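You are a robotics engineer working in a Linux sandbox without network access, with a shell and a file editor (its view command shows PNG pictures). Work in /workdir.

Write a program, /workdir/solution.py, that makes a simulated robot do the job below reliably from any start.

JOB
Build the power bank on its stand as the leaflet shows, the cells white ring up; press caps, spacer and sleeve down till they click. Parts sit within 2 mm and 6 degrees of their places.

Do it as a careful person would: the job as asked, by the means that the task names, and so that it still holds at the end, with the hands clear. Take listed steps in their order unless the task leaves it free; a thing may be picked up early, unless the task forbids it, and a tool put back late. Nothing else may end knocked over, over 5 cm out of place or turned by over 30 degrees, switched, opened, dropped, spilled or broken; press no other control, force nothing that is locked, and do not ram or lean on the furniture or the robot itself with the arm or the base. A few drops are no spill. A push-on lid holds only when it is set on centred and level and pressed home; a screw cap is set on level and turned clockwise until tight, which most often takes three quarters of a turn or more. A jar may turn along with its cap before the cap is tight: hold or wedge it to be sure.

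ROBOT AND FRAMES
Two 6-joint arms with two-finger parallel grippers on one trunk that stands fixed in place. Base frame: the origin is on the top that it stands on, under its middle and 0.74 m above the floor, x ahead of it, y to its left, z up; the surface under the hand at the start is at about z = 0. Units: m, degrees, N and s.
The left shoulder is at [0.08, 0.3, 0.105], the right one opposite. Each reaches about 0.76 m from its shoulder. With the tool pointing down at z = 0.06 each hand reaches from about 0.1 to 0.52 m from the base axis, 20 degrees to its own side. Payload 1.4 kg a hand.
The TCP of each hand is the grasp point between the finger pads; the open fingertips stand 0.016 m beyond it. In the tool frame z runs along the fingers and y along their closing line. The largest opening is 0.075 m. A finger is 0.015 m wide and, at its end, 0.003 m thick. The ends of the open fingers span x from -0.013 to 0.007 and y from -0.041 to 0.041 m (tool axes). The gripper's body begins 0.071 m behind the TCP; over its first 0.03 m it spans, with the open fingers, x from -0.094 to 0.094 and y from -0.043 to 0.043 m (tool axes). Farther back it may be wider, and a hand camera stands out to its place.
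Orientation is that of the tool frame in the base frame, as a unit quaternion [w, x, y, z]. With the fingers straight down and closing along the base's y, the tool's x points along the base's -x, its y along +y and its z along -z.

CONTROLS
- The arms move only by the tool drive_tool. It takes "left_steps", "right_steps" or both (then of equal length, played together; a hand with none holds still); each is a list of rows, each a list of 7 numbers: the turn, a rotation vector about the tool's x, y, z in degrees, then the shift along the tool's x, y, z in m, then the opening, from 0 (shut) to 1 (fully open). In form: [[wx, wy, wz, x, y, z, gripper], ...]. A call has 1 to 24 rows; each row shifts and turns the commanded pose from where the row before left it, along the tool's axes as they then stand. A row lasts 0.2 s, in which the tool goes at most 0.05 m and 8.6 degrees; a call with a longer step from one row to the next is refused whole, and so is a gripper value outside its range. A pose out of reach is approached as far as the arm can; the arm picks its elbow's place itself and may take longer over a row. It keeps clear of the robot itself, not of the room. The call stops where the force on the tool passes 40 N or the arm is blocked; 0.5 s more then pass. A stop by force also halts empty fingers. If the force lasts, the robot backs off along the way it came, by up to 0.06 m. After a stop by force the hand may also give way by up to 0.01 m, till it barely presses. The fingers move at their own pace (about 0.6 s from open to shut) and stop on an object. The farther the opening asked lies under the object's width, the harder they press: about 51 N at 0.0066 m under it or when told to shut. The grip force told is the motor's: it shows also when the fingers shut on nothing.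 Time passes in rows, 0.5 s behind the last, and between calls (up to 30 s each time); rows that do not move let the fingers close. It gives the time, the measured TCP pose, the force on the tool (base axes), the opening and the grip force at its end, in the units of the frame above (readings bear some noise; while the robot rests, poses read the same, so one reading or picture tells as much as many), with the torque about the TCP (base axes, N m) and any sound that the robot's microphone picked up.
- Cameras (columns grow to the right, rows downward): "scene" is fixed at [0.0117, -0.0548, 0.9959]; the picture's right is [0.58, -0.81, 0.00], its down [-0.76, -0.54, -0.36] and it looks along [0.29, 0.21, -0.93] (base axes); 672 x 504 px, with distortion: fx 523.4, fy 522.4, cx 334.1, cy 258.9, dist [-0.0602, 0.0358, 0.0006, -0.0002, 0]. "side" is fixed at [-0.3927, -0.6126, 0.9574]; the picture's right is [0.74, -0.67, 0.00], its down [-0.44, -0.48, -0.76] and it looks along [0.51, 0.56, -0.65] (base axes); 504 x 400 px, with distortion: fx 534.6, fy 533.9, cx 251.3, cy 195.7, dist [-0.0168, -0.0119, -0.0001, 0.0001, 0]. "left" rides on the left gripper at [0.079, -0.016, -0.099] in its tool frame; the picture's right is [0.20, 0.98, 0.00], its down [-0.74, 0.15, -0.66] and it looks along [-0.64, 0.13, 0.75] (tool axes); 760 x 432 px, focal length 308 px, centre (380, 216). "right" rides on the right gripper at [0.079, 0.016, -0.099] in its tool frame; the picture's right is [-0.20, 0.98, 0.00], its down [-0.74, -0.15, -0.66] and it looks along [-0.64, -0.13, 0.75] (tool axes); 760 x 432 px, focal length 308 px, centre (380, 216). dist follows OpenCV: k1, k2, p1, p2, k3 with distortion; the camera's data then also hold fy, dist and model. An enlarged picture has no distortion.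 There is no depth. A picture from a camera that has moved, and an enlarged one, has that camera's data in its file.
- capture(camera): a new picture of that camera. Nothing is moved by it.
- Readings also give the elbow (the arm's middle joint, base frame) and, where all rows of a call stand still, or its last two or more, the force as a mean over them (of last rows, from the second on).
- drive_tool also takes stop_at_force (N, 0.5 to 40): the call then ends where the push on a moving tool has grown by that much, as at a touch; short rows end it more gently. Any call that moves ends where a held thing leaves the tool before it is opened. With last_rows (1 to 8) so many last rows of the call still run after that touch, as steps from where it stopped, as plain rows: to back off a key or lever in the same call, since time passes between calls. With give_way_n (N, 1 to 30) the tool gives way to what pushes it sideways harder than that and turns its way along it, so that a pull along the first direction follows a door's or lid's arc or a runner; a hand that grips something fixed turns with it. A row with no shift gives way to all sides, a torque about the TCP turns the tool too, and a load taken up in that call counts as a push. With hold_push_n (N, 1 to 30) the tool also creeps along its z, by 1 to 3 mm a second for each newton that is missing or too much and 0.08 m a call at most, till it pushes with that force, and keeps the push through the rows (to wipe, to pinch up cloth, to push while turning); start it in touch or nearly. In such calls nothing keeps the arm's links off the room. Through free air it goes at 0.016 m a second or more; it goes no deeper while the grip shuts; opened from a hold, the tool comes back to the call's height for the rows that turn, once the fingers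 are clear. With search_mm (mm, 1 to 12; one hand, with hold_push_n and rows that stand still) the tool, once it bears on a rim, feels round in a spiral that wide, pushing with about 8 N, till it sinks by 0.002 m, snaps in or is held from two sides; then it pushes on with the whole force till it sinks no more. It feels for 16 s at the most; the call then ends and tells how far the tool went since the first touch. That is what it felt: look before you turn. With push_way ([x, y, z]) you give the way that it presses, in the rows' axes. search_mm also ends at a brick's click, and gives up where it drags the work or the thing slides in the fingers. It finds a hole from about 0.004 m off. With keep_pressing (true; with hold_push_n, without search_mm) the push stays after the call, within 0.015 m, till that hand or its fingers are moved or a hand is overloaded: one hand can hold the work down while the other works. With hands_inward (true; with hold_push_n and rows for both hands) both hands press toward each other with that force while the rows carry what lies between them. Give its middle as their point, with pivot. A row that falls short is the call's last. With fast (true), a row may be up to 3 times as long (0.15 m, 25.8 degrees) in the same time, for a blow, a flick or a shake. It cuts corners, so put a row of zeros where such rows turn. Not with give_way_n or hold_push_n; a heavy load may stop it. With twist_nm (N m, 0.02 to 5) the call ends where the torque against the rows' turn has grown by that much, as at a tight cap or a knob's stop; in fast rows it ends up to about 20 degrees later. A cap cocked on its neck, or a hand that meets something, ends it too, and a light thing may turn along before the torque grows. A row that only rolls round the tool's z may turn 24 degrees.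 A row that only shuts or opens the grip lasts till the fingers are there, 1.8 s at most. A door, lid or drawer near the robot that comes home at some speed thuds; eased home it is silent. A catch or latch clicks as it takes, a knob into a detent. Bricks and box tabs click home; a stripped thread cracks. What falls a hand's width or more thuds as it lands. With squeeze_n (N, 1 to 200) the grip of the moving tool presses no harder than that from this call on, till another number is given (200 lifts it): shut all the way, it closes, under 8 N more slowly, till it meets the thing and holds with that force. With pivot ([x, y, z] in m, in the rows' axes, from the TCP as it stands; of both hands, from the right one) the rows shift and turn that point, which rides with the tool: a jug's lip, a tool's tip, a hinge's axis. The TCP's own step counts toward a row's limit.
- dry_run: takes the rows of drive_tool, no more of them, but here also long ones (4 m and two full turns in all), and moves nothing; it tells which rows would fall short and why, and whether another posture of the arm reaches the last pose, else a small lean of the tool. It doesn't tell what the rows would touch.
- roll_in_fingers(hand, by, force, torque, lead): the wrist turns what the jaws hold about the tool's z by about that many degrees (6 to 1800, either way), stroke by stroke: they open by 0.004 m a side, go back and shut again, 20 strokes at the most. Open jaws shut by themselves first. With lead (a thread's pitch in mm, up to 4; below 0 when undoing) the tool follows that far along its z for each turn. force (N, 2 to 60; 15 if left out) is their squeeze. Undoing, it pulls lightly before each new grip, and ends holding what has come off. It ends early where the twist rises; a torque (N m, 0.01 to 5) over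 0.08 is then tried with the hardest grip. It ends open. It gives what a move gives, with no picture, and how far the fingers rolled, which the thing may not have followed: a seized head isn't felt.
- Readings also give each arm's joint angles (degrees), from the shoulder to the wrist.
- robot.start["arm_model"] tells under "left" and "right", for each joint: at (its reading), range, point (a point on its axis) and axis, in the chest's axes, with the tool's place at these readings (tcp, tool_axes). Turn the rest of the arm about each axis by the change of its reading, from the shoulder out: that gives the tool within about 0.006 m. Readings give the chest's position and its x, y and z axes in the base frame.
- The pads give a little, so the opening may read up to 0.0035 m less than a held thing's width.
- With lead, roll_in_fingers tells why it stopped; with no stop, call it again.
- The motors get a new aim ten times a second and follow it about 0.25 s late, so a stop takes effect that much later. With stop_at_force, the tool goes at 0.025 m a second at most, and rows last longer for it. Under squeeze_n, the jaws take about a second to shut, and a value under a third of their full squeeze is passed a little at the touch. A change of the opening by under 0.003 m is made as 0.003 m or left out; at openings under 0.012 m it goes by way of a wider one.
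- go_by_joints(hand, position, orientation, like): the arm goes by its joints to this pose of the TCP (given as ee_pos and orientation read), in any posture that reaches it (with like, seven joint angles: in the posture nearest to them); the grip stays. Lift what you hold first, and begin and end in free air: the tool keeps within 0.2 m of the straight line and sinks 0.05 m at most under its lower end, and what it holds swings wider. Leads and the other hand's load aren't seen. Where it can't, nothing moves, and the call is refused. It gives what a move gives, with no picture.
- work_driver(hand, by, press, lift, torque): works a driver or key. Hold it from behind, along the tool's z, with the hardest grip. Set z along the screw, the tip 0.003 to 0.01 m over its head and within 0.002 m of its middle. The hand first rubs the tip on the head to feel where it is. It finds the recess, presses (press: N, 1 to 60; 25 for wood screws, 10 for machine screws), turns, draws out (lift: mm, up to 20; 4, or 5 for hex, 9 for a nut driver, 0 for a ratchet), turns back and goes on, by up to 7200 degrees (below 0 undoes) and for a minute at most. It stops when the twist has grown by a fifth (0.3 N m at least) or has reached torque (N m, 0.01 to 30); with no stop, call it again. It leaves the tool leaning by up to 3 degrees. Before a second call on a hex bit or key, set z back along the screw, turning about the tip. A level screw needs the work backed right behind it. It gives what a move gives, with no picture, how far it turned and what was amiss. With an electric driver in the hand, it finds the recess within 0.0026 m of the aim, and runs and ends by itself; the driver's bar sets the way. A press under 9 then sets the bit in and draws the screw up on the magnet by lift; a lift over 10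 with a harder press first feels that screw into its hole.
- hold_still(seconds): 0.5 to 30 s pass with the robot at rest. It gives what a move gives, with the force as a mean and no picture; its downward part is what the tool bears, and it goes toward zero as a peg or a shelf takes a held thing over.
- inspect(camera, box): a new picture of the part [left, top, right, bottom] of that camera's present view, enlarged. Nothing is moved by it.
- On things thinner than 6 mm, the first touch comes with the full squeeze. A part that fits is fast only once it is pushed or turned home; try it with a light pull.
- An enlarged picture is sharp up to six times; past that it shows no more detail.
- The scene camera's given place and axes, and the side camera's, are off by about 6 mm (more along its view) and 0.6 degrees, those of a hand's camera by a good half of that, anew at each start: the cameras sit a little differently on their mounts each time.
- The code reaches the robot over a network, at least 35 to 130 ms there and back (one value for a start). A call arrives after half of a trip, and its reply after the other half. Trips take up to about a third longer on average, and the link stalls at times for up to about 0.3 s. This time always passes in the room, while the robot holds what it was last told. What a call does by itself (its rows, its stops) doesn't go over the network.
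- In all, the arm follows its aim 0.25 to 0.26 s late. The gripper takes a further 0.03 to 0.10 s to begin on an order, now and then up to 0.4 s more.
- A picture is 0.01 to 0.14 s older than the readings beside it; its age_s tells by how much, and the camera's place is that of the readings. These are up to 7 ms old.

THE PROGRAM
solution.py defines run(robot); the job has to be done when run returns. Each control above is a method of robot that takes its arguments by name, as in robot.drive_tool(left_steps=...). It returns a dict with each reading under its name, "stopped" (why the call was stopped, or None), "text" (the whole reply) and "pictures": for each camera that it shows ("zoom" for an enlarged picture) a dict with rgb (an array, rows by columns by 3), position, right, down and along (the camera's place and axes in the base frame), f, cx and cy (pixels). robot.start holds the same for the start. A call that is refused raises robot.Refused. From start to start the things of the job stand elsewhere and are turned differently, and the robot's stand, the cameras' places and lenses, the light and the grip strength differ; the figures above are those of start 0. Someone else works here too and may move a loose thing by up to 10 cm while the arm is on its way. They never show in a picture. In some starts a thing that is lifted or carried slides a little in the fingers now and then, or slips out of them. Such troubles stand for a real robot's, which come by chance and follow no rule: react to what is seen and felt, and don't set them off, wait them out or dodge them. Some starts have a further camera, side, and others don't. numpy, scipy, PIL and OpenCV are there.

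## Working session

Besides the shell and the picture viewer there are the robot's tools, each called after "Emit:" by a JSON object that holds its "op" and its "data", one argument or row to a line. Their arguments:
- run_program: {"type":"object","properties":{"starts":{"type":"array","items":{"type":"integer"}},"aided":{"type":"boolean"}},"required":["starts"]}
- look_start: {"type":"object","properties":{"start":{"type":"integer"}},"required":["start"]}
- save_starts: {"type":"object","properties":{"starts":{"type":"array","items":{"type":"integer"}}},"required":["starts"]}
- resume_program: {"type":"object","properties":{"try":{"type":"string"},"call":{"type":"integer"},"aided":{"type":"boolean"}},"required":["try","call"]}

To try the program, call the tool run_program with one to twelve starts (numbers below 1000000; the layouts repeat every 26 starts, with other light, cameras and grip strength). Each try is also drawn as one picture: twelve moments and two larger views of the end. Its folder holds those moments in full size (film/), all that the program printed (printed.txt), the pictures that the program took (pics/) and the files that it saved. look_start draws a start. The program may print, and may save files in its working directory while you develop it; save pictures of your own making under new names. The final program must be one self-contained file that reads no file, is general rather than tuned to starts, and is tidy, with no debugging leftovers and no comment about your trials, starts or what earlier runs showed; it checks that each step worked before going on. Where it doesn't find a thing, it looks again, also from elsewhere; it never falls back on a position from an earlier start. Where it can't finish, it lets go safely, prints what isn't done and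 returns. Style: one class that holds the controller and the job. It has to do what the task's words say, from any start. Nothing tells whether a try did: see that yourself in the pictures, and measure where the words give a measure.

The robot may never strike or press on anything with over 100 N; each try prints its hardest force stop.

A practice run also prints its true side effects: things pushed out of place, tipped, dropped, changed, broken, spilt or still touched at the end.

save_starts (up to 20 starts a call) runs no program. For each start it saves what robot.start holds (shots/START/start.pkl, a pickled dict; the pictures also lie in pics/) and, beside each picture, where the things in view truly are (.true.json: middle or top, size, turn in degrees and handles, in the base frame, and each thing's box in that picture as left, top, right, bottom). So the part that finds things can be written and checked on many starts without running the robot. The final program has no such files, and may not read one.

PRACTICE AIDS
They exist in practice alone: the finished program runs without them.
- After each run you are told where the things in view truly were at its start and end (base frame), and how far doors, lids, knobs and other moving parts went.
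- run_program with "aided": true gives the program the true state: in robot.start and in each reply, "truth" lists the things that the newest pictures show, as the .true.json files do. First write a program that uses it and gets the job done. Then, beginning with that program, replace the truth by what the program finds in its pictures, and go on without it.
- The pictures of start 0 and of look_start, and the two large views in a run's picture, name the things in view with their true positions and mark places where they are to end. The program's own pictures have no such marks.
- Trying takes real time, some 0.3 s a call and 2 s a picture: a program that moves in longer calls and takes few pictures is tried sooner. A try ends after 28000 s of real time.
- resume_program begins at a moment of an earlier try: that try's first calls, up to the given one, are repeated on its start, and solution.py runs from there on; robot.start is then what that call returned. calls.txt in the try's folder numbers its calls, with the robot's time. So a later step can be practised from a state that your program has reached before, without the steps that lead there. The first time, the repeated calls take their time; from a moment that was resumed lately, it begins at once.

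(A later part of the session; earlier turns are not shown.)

```bash
cd /workdir; sed -n 1,330p src/g_class.py
```

```text
class PowerBankBuilder:
    """Keeps one Kalman estimate of the arms' errors, the cameras and the parts, and builds by it."""

    def __init__(self, robot):
        self.robot, self.reading = robot, robot.start
        self.cov, self.nodes = np.zeros((0, 0)), []
        self.hands = [self.new_hand(name) for name in BASES]
        self.scene = self.new_camera('scene', None, spread(7, 7, 12, 0.7, 0.7, 0.7))
        self.things = [self.new_node(kind, None, None, np.eye(6), shape=MODELS[kind], part=PARTS[kind], built=False)
                       for kind in SEARCH_ORDER]
        self.stand = self.things[0]
        self.heights = np.full(COLUMNS.shape[:2], np.inf)
        self.field = None

    # ------------------------------------------------------------ the estimate

    def new_node(self, kind, parent, pose, cov, **more):
        node = Record(kind=kind, parent=parent, pose=pose, slot=slice(len(self.cov), len(self.cov) + len(cov)), **more)
        self.cov = block_diag(self.cov, cov)
        self.nodes.append(node)
        return node

    def new_hand(self, name):
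        """A hand's errors are a lasting offset and a passing play for each joint."""
        hand = self.new_node('hand', None, None, np.diag(np.repeat([2 * DEG, PLAY], 6) ** 2), name=name,
                             base=BASES[name], error=np.zeros((2, 6)), read=self.joints(name),
                             friction=FRICTION, lag_cov=np.tile(np.diag([0.5 * DEG, 0.15 * DEG]) ** 2, (6, 1, 1)), opening=0.075, held=None)
        hand.aim = hand.read
        hand.camera = self.new_camera(name, hand, spread(4, 4, 4, 0.4, 0.4, 0.4))
        return hand

    def new_camera(self, name, parent, cov):
        picture = self.robot.start['pictures'][name]
        gain = table_gain(picture['rgb'])
        return self.new_node('camera', parent, inv(self.pose(parent)) @ camera_pose(picture), cov, name=name,
                             gain=np.ones(3) if gain is None else gain, f=picture['f'],
                             centre=np.array([picture['cx'], picture['cy']]), size=np.array(picture['rgb'].shape[1::-1]))

    def pose(self, node):
        if node is None:
            return np.eye(4)
        if node.kind == 'hand':
            return forward(node.base, node.read + node.error.sum(0))
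        return self.pose(node.parent) @ node.pose

    def rates(self, node):
        """How a node moves, in its own axes, with each error of the estimate."""
        if node is None:
            return np.zeros((6, len(self.cov)))
        rates = self.rates(node.parent)
        if node.kind == 'hand':
            rates[:, node.slot] = np.tile(jacobian(node.base, node.read + node.error.sum(0)), 2)
        else:
            rates = adjoint(inv(node.pose)) @ rates
            rates[:, node.slot] += np.eye(6)
        return rates

    def relative(self, a, b):
        """The pose of b in the axes of a, and its rates."""
        Z = inv(self.pose(a)) @ self.pose(b)
        return Z, self.rates(b) - adjoint(inv(Z)) @ self.rates(a)

    def uncertainty(self, a, b):
        H = self.relative(a, b)[1]
        return H @ self.cov @ H.T

    def update(self, H, information, pull):
        PH = self.cov @ H.T
        gain = PH @ np.linalg.inv(np.eye(len(H)) + information @ H @ PH)
        self.cov = self.cov - gain @ information @ PH.T
        self.cov = (self.cov + self.cov.T) / 2
        change = gain @ pull
        for node in self.nodes:
            if node.kind == 'hand':
                node.error = node.error + change[node.slot].reshape(2, 6)
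            elif node.pose is not None:
                node.pose = nudge(node.pose, change[node.slot])

    def expect(self, a, b, X, *sigma):
        """Takes it as measured that b has the pose X in the axes of a."""
        Z, H = self.relative(a, b)
        information = np.linalg.inv(spread(*sigma))
        self.update(H, information, information @ offset(Z, X))

    def restart(self, node, parent, pose, cov):
        node.parent, node.pose = parent, pose
        self.cov[node.slot], self.cov[:, node.slot] = 0, 0
        self.cov[node.slot, node.slot] = cov

    def redefine(self, node, parent, pose, H):
        T = np.eye(len(self.cov))
        T[node.slot] = H
        node.parent, node.pose, self.cov = parent, pose, T @ self.cov @ T.T

    def attach(self, node, parent):
        self.redefine(node, parent, *self.relative(parent, node))

    def loosen(self, node, cov):
        self.cov[node.slot, node.slot] += cov

    def found(self, *kinds):
        return [t for t in self.things if t.pose is not None and (not kinds or t.kind in kinds)]

    # ------------------------------------------------------------ seeing

    def photograph(self, hand, things=()):
        """A view from the hand: all of it, or enlarged to the given things."""
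        camera = hand.camera
        low, high = np.zeros(2), camera.size
        if things:
            where = np.vstack([pixels(camera, apply(self.relative(camera, t)[0], t.shape.corners)) for t in things])
            where = np.clip(where, 0, camera.size)
            half = camera.size / 2 * np.clip(np.max((np.ptp(where, axis=0) + 40) / camera.size), 0.25, 1)
            middle = np.clip((where.min(0) + where.max(0)) / 2, half, camera.size - half)
            low, high = middle - half, middle + half
        picture = self.robot.inspect(camera=hand.name, box=np.r_[low, high].tolist())['pictures']['zoom']
        gain = table_gain(picture['rgb'])
        camera.gain = camera.gain if gain is None else gain
        return Record(image=picture['rgb'] * camera.gain.astype(np.float32), f=picture['f'], camera=camera,
                      centre=np.array([picture['cx'], picture['cy']]) - 0.5,
                      fingers=[(inv(camera.pose), jaws(self.width(hand)), 1.0 * MM)])

    def overview(self):
        """A sharp view from the scene camera."""
        whole = self.robot.capture(camera='scene')['pictures']['scene']
        tile = self.scene.size / 3
        boxes = [np.clip(np.r_[tile * at - 3, tile * np.add(at, 1) + 3], 0, np.tile(self.scene.size, 2))
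                 for at in itertools.product(range(3), repeat=2)]
        view = mosaic(whole, [self.robot.inspect(camera='scene', box=b.tolist())['pictures']['zoom'] for b in boxes], 3)
        view.camera, view.fingers = self.scene, []
        self.loosen(self.scene, spread(0.5, 0.5, 0.5, 0.03, 0.03, 0.03))
        return view

    def kept(self, view):
        """Ties a hand's view to the place where it was taken, so that it still serves after the hand has moved."""
        node = self.new_node('camera', view.camera, np.eye(4), np.zeros((6, 6)))
        self.attach(node, None)
        view.camera = node
        return view

    def blockers(self, view, thing, Z):
        """The fingers and the things that may stand before the given one in the view."""
        def extent(X, shape):
            middle = apply(X, (shape.low + shape.high) / 2)
            return unit(middle), np.arcsin(min(np.linalg.norm(shape.high - shape.low) / 2 / np.linalg.norm(middle), 1))

        way, size = extent(Z, thing.shape)
        blockers, to_camera = list(view.fingers), inv(self.pose(view.camera))
        for other in self.found():
            Y = to_camera @ self.pose(other)
            other_way, other_size = extent(Y, other.shape)
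            if other is not thing and other is not self.stand and way @ other_way > np.cos(size + other_size):
                blockers.append((Y, other.shape, 0.5 * MM))
        return blockers

    def absorb(self, view, thing, fit):
        Z, H = self.relative(view.camera, thing)
        slop = spread(0.1, 0.1, 0.15, 0.3, 0.3, 100) if thing.kind == 'cell' else spread(0.1, 0.1, 0.15, 0.2, 0.1, 0.1)
        soften = np.linalg.inv(np.eye(6) + fit.information @ slop)
        self.update(H, soften @ fit.information, soften @ (fit.information @ offset(Z, fit.pose) + fit.pull))

    def observe(self, view, thing, least=0.6):
        """Corrects the estimate by how the thing shows in the view; tells whether it does."""
        Z, H = self.relative(view.camera, thing)
        if not np.any(inside(view, pixels(view, apply(Z, thing.shape.corners)))):
            return False
        prior = 1.5 * H @ self.cov @ H.T + spread(0.4, 0.4, 0.4, 0.3, 0.3, 0.3)
        fit = fit_pose(view, Z, thing.shape, prior, self.blockers(view, thing, Z))
        good = fit is not None and fit.match >= least and fit.share >= 0.15
        self.note('observe', view, thing, Z, fit, good)
        if good:
            self.absorb(view, thing, fit)
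        return good

    def study_fingers(self, hand):
        """Finds where the camera sits on the hand, from the fingertips in its view."""
        tips = Record(kind='fingers', parent=hand, pose=np.eye(4), shape=jaws(self.width(hand)))
        for _ in range(2):
            view = self.photograph(hand) if _ == 0 else self.photograph_tips(hand)
            Z, H = self.relative(hand.camera, hand)
            fit = fit_pose(view, Z, tips.shape, 1.5 * H @ self.cov @ H.T + spread(0.3, 0.3, 0.3, 0.1, 0.1, 0.1))
            self.note('fingers', view, tips, Z, fit, fit is not None and fit.match > 0.85)
            if fit is not None and fit.match > 0.85:
                self.absorb(view, hand, fit)

    def photograph_tips(self, hand):
        shape = model(jaws(self.width(hand)).bodies[:2])
        tips = self.new_node('tips', hand, np.eye(4), np.zeros((6, 6)), shape=shape)
        return self.photograph(hand, [tips])

    def candidates(self, view, kind, count):
        """Fits of a kind of thing at the places where its colour shows, each with a score."""
        eye, shape = self.pose(view.camera), MODELS[kind]
        coarse = view.coarse = getattr(view, 'coarse', None) or shrunk(view, view.f / 1050)
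        rests = [shift(z=PARTS[kind].rest)] + ([lying(shape)] if kind == 'sleeve' else [])
        spin = 0.01 if kind == 'cell' else 5
        sigma = (5, 5, 7, 0.7, 0.7, spin) if view.camera is self.scene else (6, 6, 10, 2.5, 2.5, spin)
        found = []
        for X in (X for rest in rests for X in likely_places(coarse, eye, kind, rest, count + 3)):
            if self.taken(X, shape):
                continue
            fit = fit_pose(view, inv(eye) @ X, shape, level_spread(X, *sigma), view.fingers)
            if fit is not None:
                found.append(Record(view=view, fit=fit, place=X, score=fit.match * min(1, fit.share / 0.7)))
        return found

    def taken(self, X, shape):
        """Whether a known thing or the robot itself is where the shape would be."""
        middle = apply(X, (shape.low + shape.high) / 2)
        return (any(prism_distance(self.pose(t), t.shape.high, t.shape.high[2], middle) < 0.012 for t in self.found())
                or any(prism_distance(Y, (r, r), height, middle) < 0 for Y, r, height in FIXTURES))

    def search(self, views):
        """Looks for the missing things in the views."""
        options = {}
        for thing in (t for t in self.things if t.pose is None):
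            if thing.kind not in options:
                count = SEARCH_ORDER.count(thing.kind)
                options[thing.kind] = sorted((c for view in views for c in self.candidates(view, thing.kind, count)
                                              if c.score > 0.62), key=lambda c: c.score + 0.1 * (c.view.camera is self.scene))
            while options[thing.kind] and thing.pose is None:
                best = options[thing.kind].pop()
                eye = self.pose(best.view.camera)
                X = eye @ best.fit.pose
                way = X[:3, 3] - eye[:3, 3]
                rest = flat(*(eye[:3, 3] + way * (best.place[2, 3] - eye[2, 3]) / way[2]),
                            yaw_of(X) - yaw_of(best.place)) @ frame(best.place[:3, :3])
                if not self.taken(rest, thing.shape):
                    sigma = (40, 40, 2.5 if thing.kind == 'bridge' else 0.4, 0.3, 0.3, 0.01 if thing.kind == 'cell' else 10)
                    self.restart(thing, None, rest, level_spread(rest, *sigma))
                    self.absorb(best.view, thing, best.fit)
                    self.note('adopt', best.view, thing, best.fit.pose, best.fit, True)
                    for view in views:
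                        if view is not best.view:
                            self.observe(view, thing, 0.7)

    def carve(self, view):
        """Notes as free whatever the view looks through on its way to the table or a known thing."""
        eye = self.pose(view.camera)
        coarse = getattr(view, 'coarse', None) or shrunk(view, view.f / 1050)
        ground = cv2.morphologyEx(coloured(coarse, 'table', 'card').astype(np.uint8), cv2.MORPH_OPEN, np.ones((3, 3), np.uint8))
        for thing in self.found():
            corners = apply(inv(eye) @ self.pose(thing), thing.shape.corners)
            if (view.camera is self.scene or thing.shape.high[2] < 0.02) and corners[:, 2].min() > 0.03:
                hull = cv2.convexHull(np.rint(pixels(coarse, corners)).astype(np.int32))
                cv2.fillConvexPoly(ground, hull, 1)
                cv2.polylines(ground, [hull], True, 1, int(0.012 * coarse.f / corners[:, 2].mean()) + 1)
        ground = cv2.morphologyEx(ground, cv2.MORPH_CLOSE, np.ones((7, 7), np.uint8))
        self.heights = np.minimum(self.heights, free_heights(coarse, eye, ground > 0))
        for thing in self.found():
            self.heights[prism_distance(self.pose(thing), thing.shape.high, 1, FEET + 0.03 * EZ) < 0.012] = 0
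        self.field = None

    def survey(self):
        """Folds the arms and finds the parts and the free room."""
        views = []
        for hand in self.hands:
            bearing = hand.read[0]
            self.move(hand, [self.stance(hand, bearing, 0.32, 10), self.stance(hand, bearing)])
            self.study_fingers(hand)
        for inward in (0, 45):
            for hand in self.hands:
                self.move(hand, [self.stance(hand, -np.sign(hand.base[1]) * inward * DEG)])
            views += [self.kept(self.photograph(hand)) for hand in self.hands] + [self.overview()]
        self.search(views)
        for view in views:
            self.carve(view)

    # ------------------------------------------------------------ moving

    def joints(self, name):
        angles = np.array(self.reading[name + '_joint angles'])[[0, 1, 3, 4, 5, 6]]
        return (angles - [0, 0, 90, 0, 90, 0]) * SIGNS[name] * DEG

    def width(self, hand):
        return self.reading[hand.name + '_width']

    def take_reading(self, reading):
        """A joint that has turned has a new play, and its offset has changed a little."""
        self.reading = reading
        for hand in self.hands:
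            read = self.joints(hand.name)
            travel, hand.read = np.abs(read - hand.read), read
            stays = np.exp(-travel / (0.6 * DEG))
            keep = np.ones(len(self.cov))
            keep[hand.slot] = np.r_[np.ones(6), stays]
            self.cov *= np.outer(keep, keep)
            hand.error[1] *= stays
            drift = (0.15 * DEG) ** 2 * (travel + 0.5 * travel[1:4].sum())
            self.loosen(hand, np.diag(np.r_[drift, PLAY ** 2 * (1 - stays ** 2)]))

    def send(self, hand, aims, **options):
        """Leads the arm's command through the given joint angles, a row for each."""
        rows, aim = [], hand.aim
        for goal in aims:
            for count in itertools.count(1):
                X = forward(hand.base, np.linspace(aim, goal, count + 1))
                steps = np.array([offset(A, B) for A, B in zip(X, X[1:])])
                if np.all(np.linalg.norm(steps.reshape(-1, 2, 3), axis=2) <= [STEP * 1.08, STEP_TURN * 1.05]):
                    break
            rows += [[*(d[3:] / DEG).tolist(), *d[:3].tolist(), hand.opening / 0.075] for d in steps]
            aim = goal
        for first in range(0, len(rows), 24):
            self.take_reading(self.robot.drive_tool(**{hand.name + '_steps': rows[first:first + 24]}, **options))
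            if self.reading['stopped'] or 'out of reach' in self.reading['text']:
                hand.aim, hand.lag_cov[:, 0, 0] = hand.read, DEG ** 2
                raise RuntimeError(f'the {hand.name} arm was stopped: {self.reading["stopped"] or "out of reach"}')
        hand.aim = aim

    def follow(self, hand, goals, scatter=2.0, **options):
        """Leads each joint through the goals, ahead of them by the angle that its friction takes. What is
        missed at the end corrects the tracked command and the friction, unless scatter is None (in touch)."""
        goals = np.array(goals)
        still = np.abs(goals - hand.read).max(0) < 0.06 * DEG
        aims, at, side, run, total = [], hand.read, np.zeros(6), np.zeros(6), 0
        for goal in goals:
            way = np.where(still | (np.abs(goal - at) < 1e-6), side, np.sign(goal - at))
            run, total = np.abs(goal - at) + run * (way == side), total + np.abs(goal - at).max()
            at, side = goal, way
            aims.append(np.clip(goal + hand.friction * side, *LIMITS))
        self.send(hand, aims, **options)
        hand.lag_cov += np.diag([0.2 * DEG, 0.12 * DEG]) ** 2 * total
        if scatter:
            rates = np.c_[np.ones(6), side] * (run > 0.8 * DEG)[:, None]
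            PH = np.einsum('jab,jb->ja', hand.lag_cov, rates)
            gain = PH / (np.sum(PH * rates, 1) + (scatter * SCATTER) ** 2)[:, None]
            change = gain * np.clip(goals[-1] - hand.read, -2 * DEG, 2 * DEG)[:, None]
            hand.lag_cov -= gain[:, :, None] * PH[:, None]
```

```bash
cd /workdir; sed -n 330,620p src/g_class.py
```

```text
            hand.lag_cov -= gain[:, :, None] * PH[:, None]
            hand.aim = hand.aim - change[:, 0]
            hand.friction = np.clip(hand.friction + change[:, 1], 0.3 * FRICTION, 2 * FRICTION)

    def move(self, hand, stops, pace=1.0, **options):
        """Turns the joints to each stop in turn, easing in and out."""
        goals = [hand.read]
        for stop in stops:
            X = forward(hand.base, np.linspace(goals[-1], stop, 5))
            length = np.linalg.norm(np.reshape([offset(A, B) for A, B in zip(X, X[1:])], (-1, 2, 3)), axis=2).sum(0)
            count = int(np.max(length / [STEP, STEP_TURN]) * 1.6 / pace) + 2
            goals += list(goals[-1] + np.outer(eased(count), stop - goals[-1]))
        self.follow(hand, goals[1:], **options)

    def glide(self, hand, X, speed=0.03, **options):
        """Takes the tool along a straight line to the pose X."""
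        start = self.pose(hand)
        d = offset(start, X)
        count = int(max(np.linalg.norm(d[:3]), 0.15 * np.linalg.norm(d[3:])) / speed / 0.2) + 3
        self.follow(hand, [self.posture(hand, nudge(start, t * d)) for t in eased(count)], **options)

    def approach(self, hand, goal):
        """Brings the joints that are off the goal to it, slowly and always from the same side."""
        back = BACK * (np.abs(goal - hand.read) > 1e-9)
        start = np.maximum(goal - back, LIMITS[0])
        self.follow(hand, [*(hand.read + np.outer(eased(3 + int(np.abs(start - hand.read).max() / (3 * DEG))), start - hand.read)),
                           *(goal + np.outer(np.linspace(1, 0, 10) ** 2, start - goal))], 1.0)

    def lower(self, hand, X, within=0.7 * MM):
        """Takes the tool straight down to the pose X, and mends its height with the shoulder."""
        self.glide(hand, X, 0.02)
        for _ in range(6):
            self.note('lowered', offset(X, self.pose(hand)))
            high = self.pose(hand)[2, 3] - X[2, 3]
            if abs(high) < within:
                return
            self.approach(hand, hand.read + np.eye(6)[1] * high / self.reach(hand))

    def reach(self, hand):
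        """The shoulder's lever."""
        return np.linalg.norm(self.pose(hand)[:2, 3] - hand.base[:2]) - SHOULDER[0]

    def grip(self, hand, opening, **options):
        hand.opening = float(np.clip(opening, 0, 0.075))
        self.send(hand, [hand.aim], **options)

    def posture(self, hand, X):
        """The joint readings that bring the tool to the pose X, or as near to it as they can."""
        inward = unit((hand.base - X[:3, 3]) * [1, 1, 0])
        for k in range(30):
            q = inverse(hand.base, frame(p=inward * 0.01 * k) @ X)
            if np.all(np.isfinite(q)):
                return np.clip(q - hand.error.sum(0), LIMITS[0] + DEG, LIMITS[1] - DEG)
        raise RuntimeError('a pose is out of reach')

    def stance(self, hand, bearing, radius=0.2, lean=3):
        """The folded arm, its hand over everything on the table."""
        return inverse(hand.base, flat(*hand.base, bearing) @ shift(radius, 0, 0.165) @ turn(EY, -lean * DEG) @ DOWN)

    def clearance(self, hand, q, ignore=(), width=None, load=None, other=True):
        """The room that the arm has to spare in each posture."""
        if self.field is None:
            self.field = distance_field(self.heights)
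        carried = hand_balls(max(hand.opening, self.width(hand)) if width is None else width)
        load = load or hand.held and (hand.held.pose, hand.held.shape)
        if load:
            carried = np.vstack([carried, load_balls(*load)])
        centres, radii, spare = arm_balls(hand.base, np.nan_to_num(q) + hand.error.sum(0), carried)
        gaps = np.minimum(room_distance(self.field, centres) + 0.005, centres[..., 2] + 0.01 * (radii < 0.004))
        for X, radius, height in FIXTURES:
            gaps = np.minimum(gaps, prism_distance(X, (radius, radius), height, centres))
        for thing in self.found():
            if thing is not hand.held and not any(thing is t for t in ignore):
                gaps = np.minimum(gaps, prism_distance(self.pose(thing), thing.shape.high, thing.shape.high[2], centres))
        if other:
            mate = self.mate(hand)
            for centre, radius, _ in zip(*arm_balls(mate.base, mate.read + mate.error.sum(0), ROUGH_HAND)):
                gaps = np.minimum(gaps, np.linalg.norm(centres - centre, axis=-1) - radius - 0.01)
        return (gaps - radii - spare).min(-1)

    def mate(self, hand):
        return self.hands[hand is self.hands[0]]

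    def route(self, hand, goal):
        """Stops on a clear way to the goal: lifted and drawn in as far as the things on the way demand."""
        def lifted(q):
            X = forward(hand.base, q + hand.error.sum(0))
            inward = unit((hand.base - X[:3, 3]) * [1, 1, 0])
            room = max(np.linalg.norm(X[:2, 3] - hand.base[:2]) - 0.2, -0.1)
            return [q] + [self.posture(hand, frame(p=EZ * up + inward * min(back, room)) @ X)
                          for up in (0.03, 0.06, 0.1, 0.15, 0.2) for back in (0, 0.06, 0.14, 0.3) if back < 2 * up]

        ends = np.array([hand.read, goal])
        tips, slim = forward(hand.base, ends)[:, :3, 3], np.minimum(self.clearance(hand, ends), 0.02)

        def spare(a, b):
            q = np.linspace(a, b, int(np.abs(b - a).max() / (4 * DEG)) + 3)
            away = np.linalg.norm(forward(hand.base, q)[:, None, :3, 3] - tips, axis=2)
            wanted = np.minimum(slim - 0.003 + 0.12 * away, 0.022).min(1)
            return min((self.clearance(hand, q) - wanted).min(), 0)

        def length(a, b):
            return np.abs((b - a) * [2, 3, 2, 1, 1, 0.7]).max() + 0.1 * (a is not b)

        starts, finishes = ([(q, spare(end, q) if k else 0) for k, q in enumerate(lifted(end))] for end in ends)
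        ways = sorted(itertools.product(starts, finishes), key=lambda w: (
            length(starts[0][0], w[0][0]) + length(w[0][0], w[1][0]) + length(w[1][0], finishes[0][0])))
        best, stops = -np.inf, None
        for (a, room_a), (b, room_b) in ways:
            if min(room_a, room_b) > best and (room := min(room_a, room_b, spare(a, b))) > best:
                best, stops = room, [a, b, goal]
            if best == 0:
                break
        self.note('route', hand, best, stops)
        return [q for q, before in zip(stops, [hand.read] + stops) if np.abs(q - before).max() > 1e-9], best

    def travel(self, hand, goal):
        stops, room = self.route(hand, goal)
        if room < -0.02:
            raise RuntimeError(f'the {hand.name} arm has no clear way')
        if stops:
            self.move(hand, stops, 0.8 if hand.held else 1.0)

    def park(self, hand):
        """Folds the arm and swings it outward as far as there is room."""
        stances = np.array([self.stance(hand, np.sign(hand.base[1]) * a * DEG) for a in (60, 45, 30, 15, 0)])
        room = np.minimum(self.clearance(hand, stances, other=False), 0.03)
        if np.abs(stances - hand.read).max(1).min() > 2 * DEG or np.abs(stances[room.argmax(), 0] - hand.read[0]) > 20 * DEG:
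            self.travel(hand, stances[room.argmax()])

    # ------------------------------------------------------------ choosing grips

    def strain(self, hand, X, rise):
        """How awkward it is to take the tool to each of the poses X, straight down from so much higher."""
        room = np.minimum(*(slack(inverse(hand.base, shift(z=z) @ X) - hand.error.sum(0)) for z in (0, rise)))
        near = np.maximum(0.17 - np.linalg.norm(X[..., :2, 3] - hand.base[:2], axis=-1), 0)
        return (np.maximum(9 * DEG - room, 0) / (4 * DEG)) ** 2 + 50 * (room < 2.5 * DEG) + (near / 0.015) ** 2

    def crowding(self, hand, X, rise, cost, **how):
        """Adds to the costs of the tool poses X for the lack of room round the hand."""
        usable = cost < 100
        if usable.any():
            q = np.stack([inverse(hand.base, shift(z=z) @ X[usable]) for z in (0, rise)]) - hand.error.sum(0)
            room = self.clearance(hand, q, other=False, **how).min(0)
            cost[usable] += (np.maximum(0.004 - room, 0) / 0.004) ** 2
        return cost

    def plan(self, thing, seat):
        """The hand, turn of the thing's axes and grip for the next leg, and the spot on the table where that
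        leg ends if the seat can't be reached in one."""
        part, turns = thing.part, symmetries(thing.kind)
        G, leans = grips(part)
        lean_cost = (leans / (22 * DEG)) ** 2
        rise = thing.shape.high[2] - part.tips + 0.012
        picks = self.pose(thing) @ turns[:, None] @ G
        sets = self.pose(self.stand) @ seat @ G
        pick_cost = np.array([self.crowding(h, picks, rise, self.strain(h, picks, rise), ignore=[thing],
                                            width=part.width + 0.014) for h in self.hands]) + lean_cost
        built = [t for t in self.found() if t.built] + [thing, self.stand]
        set_cost = np.array([self.crowding(h, sets, part.lead, self.strain(h, sets, part.lead + 0.012), ignore=built,
                                           width=part.width) for h in self.hands]) + lean_cost
        total = pick_cost + set_cost[:, None]
        h, i, k = np.unravel_index(total.argmin(), total.shape)
        best = Record(hand=self.hands[h], turn=turns[i], grip=G[k], spot=None, cost=total.min())
        if best.cost > 8 and thing.kind not in ('plate', 'board'):
            spots = self.free_spots(thing)
            poses = spots[:, None, None] @ turns[:, None] @ G
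            spot_cost = np.array([self.strain(h, poses, rise) for h in self.hands])
            first = spot_cost + pick_cost.min(1)[:, None, None]
            second = (spot_cost + lean_cost + set_cost[:, None, None]).min((0, 2, 3))
            total = first + second[:, None, None] + 6
            if total.min() < best.cost:
                h, s, j, k = np.unravel_index(total.argmin(), total.shape)
                best = Record(hand=self.hands[h], turn=turns[pick_cost[h, :, k].argmin()], grip=G[k],
                              spot=spots[s] @ turns[j], cost=total.min())
        self.note('plan', thing, best, leans[k])
        return best

    def free_spots(self, thing, count=40):
        """Poses on the bare table with the most room round them."""
        points = FEET[::5, ::5].reshape(-1, 3)
        points = points[(points[:, 0] > 0.14) & (points[:, 0] < 0.42) & (np.abs(points[:, 1] - 0.1) < 0.3)]
        yaws = [0] if thing.kind == 'cell' else np.arange(0, 180, 30) * DEG
        spots = np.array([flat(x, y, 0, yaw) for x, y, _ in points for yaw in yaws])
        line = spots[:, None, :3, 3] + spots[:, None, :3, 0] * np.linspace(-1, 1, 5)[:, None] * (thing.shape.high[0] - 0.009)
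        line[..., 2] = 0.005
        room = room_distance(self.field, line)
        for other in self.found():
            if other is not thing:
                margin = 0.03 * (other.part.rest > 0) + 0.02 * (other.shape.high[2] > 0.05 or other is self.stand)
                room = np.minimum(room, prism_distance(self.pose(other), other.shape.high, 1, line) - margin)
        room = room.min(1)
        return spots[room >= min(0.045, np.sort(room)[-count:][0])]

    # ------------------------------------------------------------ handling

    def look(self, hand, things, zoom=True):
        view = self.photograph(hand, things if zoom else ())
        return view, [self.observe(view, thing) for thing in things]

    def pick(self, hand, thing, grip):
        part = thing.part
        depth = thing.shape.high[2] - part.tips
        hand.opening = part.width + 0.016
        doubt = np.sqrt(np.trace(self.uncertainty(hand, thing)[:3, :3]))
        self.travel(hand, self.posture(hand, shift(z=depth + 0.03 + 2 * doubt) @ self.pose(thing) @ grip))
        self.loosen(thing, level_spread(self.pose(thing), 3, 3, 0.3, 0.2, 0.2, 0.01 if thing.kind == 'cell' else 3))
        view, (seen,) = self.look(hand, [thing], zoom=False)
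        if not seen:
            thing.pose = None
            raise RuntimeError(f'the {thing.kind} is not where it was')
        self.move(hand, [self.posture(hand, shift(z=depth + 0.012) @ self.pose(thing) @ grip)], 0.3)
        self.look(hand, [thing])
        self.lower(hand, self.pose(thing) @ grip)
        self.grip(hand, 0, squeeze_n=part.squeeze)
        self.note('width', thing, self.width(hand))
        if abs(self.width(hand) - part.width + 1 * MM) > 3 * MM:
            self.grip(hand, part.width + 0.016)
            self.glide(hand, shift(z=depth + 0.02) @ self.pose(hand))
            raise RuntimeError(f'the {thing.kind} was not gripped well')
        slide = offset(inv(grip), self.relative(hand, thing)[0]) * [1, 0, 1, 0, 1, 0]
        self.restart(thing, hand, nudge(inv(grip), slide), spread(1, 0.3, 1, 1, 1.5, 0.01 if thing.kind == 'cell' else 0.5))
        hand.held = thing
        self.glide(hand, shift(z=0.025) @ self.pose(hand), 0.04)

    def release(self, hand, parent, gap=0.007):
        thing, hand.held = hand.held, None
        self.attach(thing, parent)
        self.grip(hand, self.width(hand) + gap)
        return thing

    def rise(self, hand, height):
        self.glide(hand, shift(z=height) @ self.pose(hand), 0.04)

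    def entry(self, thing, seat, height=0.0):
        """The pose of the held thing at which it first meets its place."""
        return self.pose(self.stand) @ shift(z=thing.part.lead + height) @ seat

    def crossing(self, hand, seat, q):
        """The posture, and the held thing's miss, when the shoulder alone lowers it from q to its entry."""
        q, to_entry = q.copy(), inv(self.entry(hand.held, seat))
        for _ in range(3):
            X = forward(hand.base, np.array([q, q + [0, 1e-4, 0, 0, 0, 0]]) + hand.error.sum(0))
            z = (to_entry @ X @ hand.held.pose)[:, 2, 3]
            q[1] -= z[0] * 1e-4 / (z[1] - z[0])
        return q, offset(np.eye(4), to_entry @ forward(hand.base, q + hand.error.sum(0)) @ hand.held.pose)

    def align(self, hand, seat, guides):
        """Sets all joints but the shoulder for the entry, so that the last descent needs that joint alone.
        Each round turns just the joints whose own scatter is less than the miss that they mend."""
        thing = hand.held
        ends = max(thing.shape.high[0] - 0.01, 0.003)
        weights = np.array([1, 1, 0, 0.03, 0.03, ends]) / MM
        goal = self.posture(hand, self.entry(thing, seat) @ inv(thing.pose))
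        goal[1] -= 0.008 / self.reach(hand)
        for attempt in range(12):
            self.approach(hand, goal)
            self.look(hand, [thing] + guides)
            miss = self.crossing(hand, seat, hand.read)[1]
            lateral = np.hypot(miss[0], abs(miss[1]) + ends * abs(miss[5]))
            self.note('align', thing, miss, lateral)
            if lateral < (0.35 + 0.03 * attempt) * MM and np.linalg.norm(miss[3:5]) < 1.3 * DEG:
                return
            rates = np.array([self.crossing(hand, seat, hand.read + 1e-3 * e)[1] - miss for e in np.eye(6)]).T / 1e-3
            goal = hand.read + best_turns(rates * weights[:, None], miss * weights)
            gap = (self.crossing(hand, seat, goal)[0][1] - goal[1]) * self.reach(hand)
            if not 0.0055 < gap < 0.013:
                goal[1] += (gap - 0.008) / self.reach(hand)

    def insert(self, hand, seat):
        thing = hand.held
        guides = [t for t in self.found(*thing.part.guides) if t.built or t is self.stand]
        self.travel(hand, self.posture(hand, self.entry(thing, seat, 0.022) @ inv(thing.pose)))
        self.loosen(thing, spread(1.5, 0.1, 1.5, 0.5, 3, 0.01))
        self.look(hand, [thing] + guides, zoom=False)
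        self.align(hand, seat, guides)
        q, _ = self.crossing(hand, seat, hand.read)
        q[1] += 0.003 / self.reach(hand)
        self.follow(hand, hand.read + np.outer(eased(8), q - hand.read), scatter=None)
        self.note('entered', thing, offset(seat, self.relative(self.stand, thing)[0]))

    def note(self, *what):
        pass
```

```bash
cd /workdir; cat dev/lib.py dev/dbg.py dev/steps.py dev/mock.py dev/show.py dev/ana.py dev/tr.py dev/refine.py; cat solution.py
```

```text
import glob,pickle,time,sys
for _f in sorted(glob.glob('/workdir/src/*.py')): exec(compile(open(_f).read(),_f,'exec'))
np.set_printoptions(precision=3,suppress=True,linewidth=200)
from mont import mont
from tr import truth
KIND={'steel assembly stand':'stand','black foot cap':'foot cap','copper contact plate':'plate','white cell spacer':'spacer','purple round cell':'cell','red cell bridge':'bridge','green charger board':'board','blue metal sleeve':'sleeve','grey top cap':'top cap','orange dust cap':'dust cap'}
def rpose(r,h):
    w,x,y,z=r[h+'_orientation']; return frame(Rotation.from_quat([x,y,z,w]).as_matrix(),r[h+'_ee_pos'])
def mkview(c,gain=None):
    g=table_gain(c['rgb']) if gain is None else gain
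    if g is None: g=np.ones(3,np.float32)
    return Record(image=c['rgb'].astype(np.float32)*g.astype(np.float32),f=c['f'],centre=np.array([c['cx'],c['cy']])-.5,pose=camera_pose(c),gain=g)
def draw(v,items,k=1,gamma=1):
    im=(255*np.clip(v.image[...,::-1]/255,0,1)**gamma).astype(np.uint8)
    if k!=1: im=cv2.resize(im,None,fx=k,fy=k,interpolation=cv2.INTER_CUBIC)
    im=np.ascontiguousarray(im)
    for it in items:
        X,sh=it[:2]; P=outline(v,X,sh,4/k,it[2] if len(it)>2 else ())[0]
        for p in np.round((pixels(v,apply(X,P))+.5)*k-.5).astype(int): im[p[1],p[0]]=(0,255,255)
    return im
def cropat(v,X,im,half,k=1):
    c=pixels(v,X[:3,3])*k; return cv2.getRectSubPix(im,(2*half[0],2*half[1]),(float(round(c[0])),float(round(c[1]))))
def tpose(t):
    k=KIND[t['name']]; x,y,z=t['centre']
    if k=='sleeve' and t['foot_top_z'][1]-t['foot_top_z'][0]<.05:
        return flat(x,y,.0147,t['yaw']*DEG)@turn(EX,np.pi/2)@shift(z=-.043)
    return flat(x,y,t['foot_top_z'][0],t['yaw']*DEG)
from lib import *
import lib,os
U=np.array([MM]*3+[DEG]*3)
class Counter:
    def __init__(s,robot,n=0): s._r=robot; s.n=n; s.start=robot.start; s.Refused=robot.Refused; s.last=robot.start; s.truth={}
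    def __getattr__(s,k):
        f=getattr(s._r,k)
        def g(**kw):
            s.n+=1; r=f(**kw)
            if r.get('truth'): s.seen=r['truth']
            if 'text' in r and k not in('inspect','capture'):
                t=[l for l in r['text'].split('\n') if not l.startswith(('left','right','chest','clock','truth'))]
                if any(t): LOG('   TEXT',' | '.join(t)[:300])
            return r
        return g
_log=[None]
def LOG(*a):
    if _log[0] is None: _log[0]=open('log.txt','w')
    print(*a,file=_log[0],flush=True)
def f2(a,n=2): return '['+' '.join(f'{x:.{n}f}' for x in np.ravel(a))+']'
class Dev(PowerBankBuilder):
    keep=True
    def __init__(s,robot):
        super().__init__(Counter(robot)); s.obs=[]
    def note(s,what,*a):
        n=s.robot.n
        if what in('observe','fingers','adopt'):
            view,thing,Z,fit,good=a
            LOG(n,what,thing.kind,getattr(view.camera,'name','kept'),'f%d'%view.f,'OK' if good else 'NO',*(['None'] if fit is None else ['m%.2f s%.2f'%(fit.match,fit.share),f2(offset(Z,fit.pose)/U,1)]))
            if s.keep and view.image.shape[0]<1000:
                if not hasattr(view,'id'):
                    view.id=len(glob.glob('view*.jpg')); cv2.imwrite('view%03d.jpg'%view.id,np.clip(view.image[...,::-1]*.8,0,255).astype(np.uint8),[1,96])
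                with open('obs.pkl','ab') as f: pickle.dump(dict(n=n,id=view.id,f=view.f,centre=view.centre,kind=thing.kind,Z=Z,fit=fit,good=good,held=any(thing.parent is h for h in s.hands),built=getattr(thing,'built',0),
                    blockers=[(Y,next((k for k in MODELS if MODELS[k] is m),None) or m.bodies[0][0][0,1]*2-.00036,g) for Y,m,g in (s.blockers(view,thing,Z) if what!='fingers' else [])]),f)
        elif what=='route': LOG(n,'route',a[0].name,'%.1f'%(a[1]*1e3),f2(np.array(a[2])[:,:3]/DEG,0))
        elif what=='plan': LOG(n,'PLAN',a[0].kind,f2(s.pose(a[0])[:3,3]*1e3,0),a[1].hand.name,'lean %.0f cost %.1f'%(a[2]/DEG,a[1].cost),'' if a[1].spot is None else 'spot '+f2(a[1].spot[:2,3]*1e3,0))
        else: LOG(n,what,*[x.kind if hasattr(x,'kind') else f2(x/U) if np.shape(x)==(6,) else '%.2f'%(x*1e3) if isinstance(x,float) else x for x in a])
    def follow(s,hand,goals,scatter=2.,**o):
        r0=hand.read
        try: super().follow(hand,goals,scatter,**o)
        finally: LOG(s.robot.n,'   mv',hand.name[0],len(goals),'t%.0f'%s.reading['clock'],'d',f2((goals[-1]-r0)/DEG,1),'miss',f2((hand.read-goals[-1])/DEG),'F',f2(s.reading[hand.name+'_contact_force'],1))
    def search(s,views):
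        if not isinstance(s.robot,Record):
            s.views=[Record(**{**{k:x for k,x in v.__dict__.items() if k not in('tints','coarse')},'image':cv2.imencode('.jpg',np.clip(v.image*.8,0,255).astype(np.uint8),[1,97,cv2.IMWRITE_JPEG_SAMPLING_FACTOR,cv2.IMWRITE_JPEG_SAMPLING_FACTOR_444])[1]}) for v in views]
            s.snap('search%d'%s.robot.n); s.views=None
        return super().search(views)
    def tell(s,*kinds):
        T=getattr(s.robot,'seen',None)
        if not T: return
        st=[t for t in T if 'stand' in t['name']]
        if st: s.tstand=st[0]
        S=inv(flat(*s.tstand['centre'][:2],0,s.tstand['yaw']*DEG))
        for t in T:
            c=apply(S,t['centre'])
            if KIND.get(t['name']) in kinds and np.linalg.norm(c[:2])<.07: LOG('   TRUE',KIND[t['name']],f2(c*1e3,1),t['foot_top_z'],'yaw',(t['yaw']-s.tstand['yaw']+90)%180-90,'tilt',t.get('tilt'))
    def snap(s,tag):
        r=s.robot; s.robot=None; s.n=r.n; fl=s.field; s.field=None; rd=s.reading; s.reading={k:v for k,v in rd.items() if k!='pictures'}
        pickle.dump(s.__dict__,open(f'state_{tag}.pkl','wb')); s.robot=r; s.field=fl; s.reading=rd; LOG('SNAP',tag,r.n)
    @classmethod
    def load(c,robot,path):
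        s=c.__new__(c); s.__dict__=pickle.load(open(path,'rb')); s.robot=Counter(robot,s.n) if robot else Record(n=0)
        for t in s.things: t.shape=MODELS[t.kind]; t.part=PARTS[t.kind]
        for h in s.hands:
            if not hasattr(h,'lag_cov'): h.lag_cov=np.tile(np.diag([0.3 * DEG, 0.15 * DEG]) ** 2, (6, 1, 1))
        for v in getattr(s,'views',None) or []: v.image=cv2.imdecode(v.image,1).astype(np.float32)/.8
        if not robot: s.keep=False
        return s
from dbg import *
def place(b,t,seat,deep=.004):
    p=b.plan(t,seat); b.park(b.mate(p.hand)); h=p.hand
    b.redefine(t,None,t.pose@p.turn,adjoint(inv(p.turn))@b.rates(t))
    b.pick(h,t,p.grip); b.snap('picked_'+t.kind)
    b.insert(h,seat)
    b.glide(h,b.pose(b.stand)@shift(z=-deep)@seat@inv(t.pose),.015,scatter=None)
    b.look(h,[t,b.stand]); b.note('seated',t,offset(seat,b.relative(b.stand,t)[0])); b.tell(t.kind); b.snap('seated_'+t.kind)
    return h
def leave(b,h,seat):
    t=b.release(h,b.stand); t.built=True; b.rise(h,t.shape.high[2]-t.part.tips+.025); b.loosen(t,spread(1,1,3,1,1,1))
    b.restart(t,b.stand,seat,spread(.5,.5,1,.5,.5,.5)); b.look(h,[b.stand]+[t]*(t.kind!='foot cap')); b.note('left',t,offset(seat,b.relative(b.stand,t)[0])); b.tell(t.kind); b.snap('left_'+t.kind)

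def probe(b,h,seat,guides,n,r,rng,yaw=0):
    t=h.held
    for i in range(n):
        a=rng.uniform(0,2*np.pi); d=r*(.3+.7*rng.uniform()); S=shift(d*np.cos(a),d*np.sin(a))@seat
        goal=b.posture(h,b.entry(t,S)@inv(t.pose)); goal[1]-=.008/b.reach(h); b.approach(h,goal); b.look(h,[t]+guides)
        q,miss=b.crossing(h,seat,h.read); q[1]+=.007/b.reach(h); up=h.read.copy()
        b.follow(h,h.read+np.outer(eased(10),q-h.read),None); b.look(h,[t]+guides)
        o=offset(seat,b.relative(b.stand,t)[0]); LOG('PROBE',t.kind,f2(miss/U,1),'->',f2(o/U,1),'F',f2(b.reading[h.name+'_contact_force'],1))
        b.rise(h,t.part.lead-o[2]+.008)
from ana import *
import dbg
dbg._log[0]=open('/tmp/mock.log','w')
class Fake:
    def __init__(s,b):
        s.b=b; s.n=0; s.r=dict(b.reading); s.cmd={h.name:forward(h.base,h.aim) for h in b.hands}; s.q={h.name:h.read.copy() for h in b.hands}
    def drive_tool(s,**kw):
        s.n+=1
        for h in BASES:
            rows=kw.get(h+'_steps',[]); assert len(rows)<=24
            for r in rows:
                assert np.linalg.norm(r[:3])<=8.6 and np.linalg.norm(r[3:6])<=.05 and 0<=r[6]<=1,r
                s.cmd[h]=nudge(s.cmd[h],np.r_[r[3:6],np.array(r[:3])*DEG]); c=inverse(BASES[h],s.cmd[h])
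                assert slack(c)>-1.5*DEG,(c/DEG)
                s.q[h]=np.clip(s.q[h],c-FRICTION,c+FRICTION); s.r['clock']+=.2
                s.r[h+'_width']=r[6]*.075 if r[6] else getattr(s.b,'expected',0)
            q=s.q[h]/DEG*SIGNS[h]+[0,0,90,0,90,0]; s.r[h+'_joint angles']=list(np.insert(q,2,0).round(1))
        s.r['text']=''; s.r['stopped']=None; return dict(s.r)
class Mock(Dev):
    def photograph(s,hand,things=()): s.robot.n+=1; return Record(camera=hand.camera)
    def observe(s,view,thing,least=.6): s.expect(view.camera,thing,s.relative(view.camera,thing)[0],.2,.2,.2,.2,.2,.2); return True
    def carve(s,v): pass
    def pick(s,hand,thing,*a,**k): s.expected=thing.part.width; return super().pick(hand,thing,*a,**k)
    def snap(s,t): pass
def mock(path):
    b=Mock.load(None,path); b.robot=Fake(b); return b
from ana import *
def loadobs(run):
    O=[]
    with open(glob.glob(f'/workdir/runs/{run}*/obs.pkl')[0] if '/' not in run else run+'/obs.pkl','rb') as f:
        while True:
            try: O.append(pickle.load(f))
            except EOFError: break
    d=os.path.dirname(f.name)
    for o in O: o['dir']=d
    return O
def oview(o): return Record(image=cv2.imread(o['dir']+'/view%03d.jpg'%o['id'])[...,::-1].astype(np.float32)/.8,f=o['f'],centre=o['centre'])
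def oblock(o): return [(Y,MODELS[k] if isinstance(k,str) else jaws(k),g) for Y,k,g in o['blockers']]
def show(run,ns,cols=2,k=1,gamma=.7,lines=True,out='/workdir/v/a.png',crop=None):
    O=loadobs(run); ims=[]
    for n in ns:
        L=[o for o in O if o['n']==n and o['kind'] in MODELS]; v=oview(L[0]); L=[o for o in L if o['id']==L[0]['id']]
        im=draw(v,[],k,gamma)
        for o in L if lines else []:
            X=o['fit'].pose if o['fit'] else o['Z']; P=outline(v,X,MODELS[o['kind']],5/k,oblock(o))[0]
            for p in np.round((pixels(v,apply(X,P))+.5)*k-.5).astype(int): im[p[1],p[0]]=(0,255,255) if o['good'] else (0,0,255)
        if crop: im=im[int(crop[1]*k):int(crop[3]*k),int(crop[0]*k):int(crop[2]*k)]
        ims.append(im)
    mont(ims,cols,out,ns)
if __name__=='__main__':
    a=sys.argv; show(a[1],[int(x) for x in a[2].split(',')],**eval('dict(%s)'%(a[3] if len(a)>3 else '')))
from dbg import *
def compare(b,s,show=True):
    T=[t for t in truth(s%26) if t['name'] in KIND]; A=[];B=[];N=[]
    for t in b.found():
        X=b.pose(t); c=apply(X,(t.shape.low+t.shape.high)/2)
        C=[u for u in T if KIND[u['name']]==t.kind]
        if not C: continue
        u=min(C,key=lambda u:np.linalg.norm(c-u['centre'])); A.append(c);B.append(u['centre']);N.append((t.kind,((yaw_of(X)/DEG-u['yaw']+90)%180-90)*(t.kind!='cell')))
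    A=np.array(A);B=np.array(B); ok=np.linalg.norm(A-B,axis=1)<.05
    a=A[:,0]+1j*A[:,1]; c=B[:,0]+1j*B[:,1]; r=np.sum((c[ok]-c[ok].mean())*np.conj(a[ok]-a[ok].mean())); r/=abs(r)
    e=((a-a[ok].mean())*r+c[ok].mean()-c)*1e3
    print(s,'shift',f2((A-B)[ok].mean(0)*1e3,0),'rot %.1f'%(np.angle(r)/DEG),'rms %.1f'%np.sqrt(np.mean(abs(e[ok])**2)),'bad',[(n[0],round(abs(x)),round(n[1]+np.angle(r)/DEG*(n[0]!='cell'))) for n,x in zip(N,e) if abs(x)>4 or abs(n[1]+np.angle(r)/DEG*(n[0]!='cell'))>3],'missing',[t.kind for t in b.things if t.pose is None])
def hmap(b,k=2):
    F=distance_field(b.heights); h=(F<=0.001).sum(-1)
    im=cv2.applyColorMap(np.clip(h*12,0,255).astype(np.uint8),cv2.COLORMAP_JET); im[h==0]=0
    im=cv2.resize(im,None,fx=k,fy=k,interpolation=0)
    for t in b.found():
        p=(apply(b.pose(t),t.shape.corners)[:,:2]-BENCH[0])/GRID*k
        cv2.polylines(im,[cv2.convexHull(p[:,::-1].astype(np.int32))],True,(255,255,255),1)
    return im[::-1,::-1].copy()
import json,glob
def truth(s):
    T=[]
    for f in glob.glob(f'/workdir/shots/{s}/pics/*.true.json'):
        for t in json.load(open(f))['things']:
            if not any(t['name']==u['name'] and t['centre']==u['centre'] for u in T): T.append(t)
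    return T
from lib import *
from scipy.optimize import least_squares
from scipy.sparse import lil_matrix
def lines_of(sh): return [(p,w,True) for p,w in sh.bodies if w]+[(p,w,False) for p,w in sh.loops]
def sdist(v,X,pts,m):
    u=pixels(v,apply(X,pts)); u=u[cv2.convexHull(u.astype(np.float32),returnPoints=False)[:,0]]
    d=unit(np.roll(u,-1,0)-u); n=np.c_[d[:,1],-d[:,0]]; n*=np.sign(np.sum((u-u.mean(0))*n,1).mean())
    return (m@n.T-np.sum(n*u,1)).max(1)
def refine(fn,p,obs,sig=1.,rounds=3,reach=4,step=6,prior=None,fixed=()):
    """fn(p)->(bodies,loops). obs: dict(v,X,blockers,[X0,W])"""
    keys=[k for k in p if k not in fixed]; p0=np.array([p[k] for k in keys],float); pv=p0.copy(); U=np.array([MM]*3+[DEG]*3); nk=len(keys)
    mk=lambda x:fn({**p,**dict(zip(keys,x))})
    for rd in range(rounds):
        sh=model(*mk(pv)); M=[]
        for o in obs:
            P,n,W,_=outline(o['v'],o['X'],sh,step,o.get('blockers',())); u=pixels(o['v'],apply(o['X'],P))
            d,ok=edge_offsets(o['v'],u,n,W,reach); L=lines_of(sh)
            D=np.array([np.abs(sdist(o['v'],o['X'],l[0],u))+9*np.any(W!=l[1],axis=1) for l in L]).argmin(0)
            M.append([(k,(u+d[:,None]*n)[ok&(D==k)]) for k in range(len(L)) if np.any(ok&(D==k))])
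        def res(x):
            b,l=mk(x[:nk]); L=[q for q,w in b if w]+[q for q,w in l]; out=[]
            for i,(o,Mi) in enumerate(zip(obs,M)):
                X=nudge(o['X'],x[nk+6*i:][:6]*U); out+=[sdist(o['v'],X,L[k],m) for k,m in Mi]
                out.append(o['W']@offset(o['X0'],X) if 'W' in o else x[nk+6*i:][:6]*.01)
            return np.r_[np.concatenate(out),(x[:nk]-p0)/sig*.5]
        ns=[sum(len(m) for k,m in Mi)+6 for Mi in M]; S=lil_matrix((sum(ns)+nk,nk+6*len(obs))); S[:,:nk]=1; a=0
        for i,c in enumerate(ns): S[a:a+c,nk+6*i:nk+6*i+6]=1; a+=c
        x=np.r_[pv,np.zeros(6*len(obs))]; S=S.toarray()>0
        for it in range(5):
            r=res(x); Jm=np.zeros(S.shape)
            for k in range(nk): e=np.zeros(len(x)); e[k]=.02; Jm[:,k]=(res(x+e)-r)/.02
            for k in range(6):
                e=np.zeros(len(x)); e[nk+k::6]=.01; Jm[:,nk+k::6]=((res(x+e)-r)/.01)[:,None]*S[:,nk+k::6]
            w=1/(1+(r/(.2*reach))**2); w[-nk:]=1; a=0
            for c in ns: a+=c; w[a-6:a]=1
            A=Jm.T@(Jm*w[:,None]); x=x-np.linalg.solve(A+1e-2*np.eye(len(x)),Jm.T@(w*r))
        pv=x[:nk]
        for i,o in enumerate(obs): o['X']=nudge(o['X'],x[nk+6*i:][:6]*U)
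    sd=np.sqrt(np.diag(np.linalg.inv(A+1e-6*np.eye(len(x)))))[:nk]*.5
    print('  ',' '.join(f'{k}={a:.2f}({b:.2f})' for k,a,b in zip(keys,pv,sd)),'mad',np.median(np.abs(r)).round(3))
    return {**p,**dict(zip(keys,pv))}
import sys; sys.path.insert(0,'/workdir/dev')
from steps import *
def run(robot):
    b=Dev.load(robot,'/workdir/runs/020_start0/state_left_plate.pkl'); h=b.hands[0]
    for k in ('foot cap','plate'):
        t=b.found(k)[0]; b.restart(t,b.stand,t.part.seats[0],spread(.5,.5,.2,.1,.1,.5))
    t=b.found('plate')[0]; b.found('foot cap')[0].shape=model([(slab(113,29,12,0,4),None)])
    q0=h.read.copy(); out=[]
    for rep in range(2):
      for j in range(6):
        for sg in (1,-1):
            e=np.eye(6)[j]*sg*2*DEG; b.move(h,[q0-e,q0],.2)
            v=b.photograph(h,[b.stand]); Z=b.relative(h.camera,t)[0]; f=fit_pose(v,Z,t.shape,spread(2,2,2,1,1,1),v.fingers)
            Z=b.relative(h.camera,b.stand)[0]; g=fit_pose(v,Z,b.stand.shape,spread(2,2,2,1,1,1),v.fingers)
            out.append((j,sg,h.read.copy(),f,g))
    pickle.dump((out,h.error,h.camera.pose,b.pose(b.stand),b.pose(t)),open('back.pkl','wb'))
    b.look(h,[b.stand,t]); b.snap('back')
    t=b.found('spacer')[0]; seat=t.part.seats[0]
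    p=b.plan(t,seat); h=p.hand
    b.redefine(t,None,t.pose@p.turn,adjoint(inv(p.turn))@b.rates(t))
    b.pick(h,t,p.grip); b.snap('picked')
    b.travel(h,b.posture(h,b.entry(t,seat,.022)@inv(t.pose))); b.loosen(t,spread(1.5, 0.1, 1.5, 0.5, 3, 0.01)); b.look(h,[t,b.stand],False); b.snap('over')
    probe(b,h,seat,[b.stand],14,.002,np.random.default_rng(0)); b.snap('probed')
```

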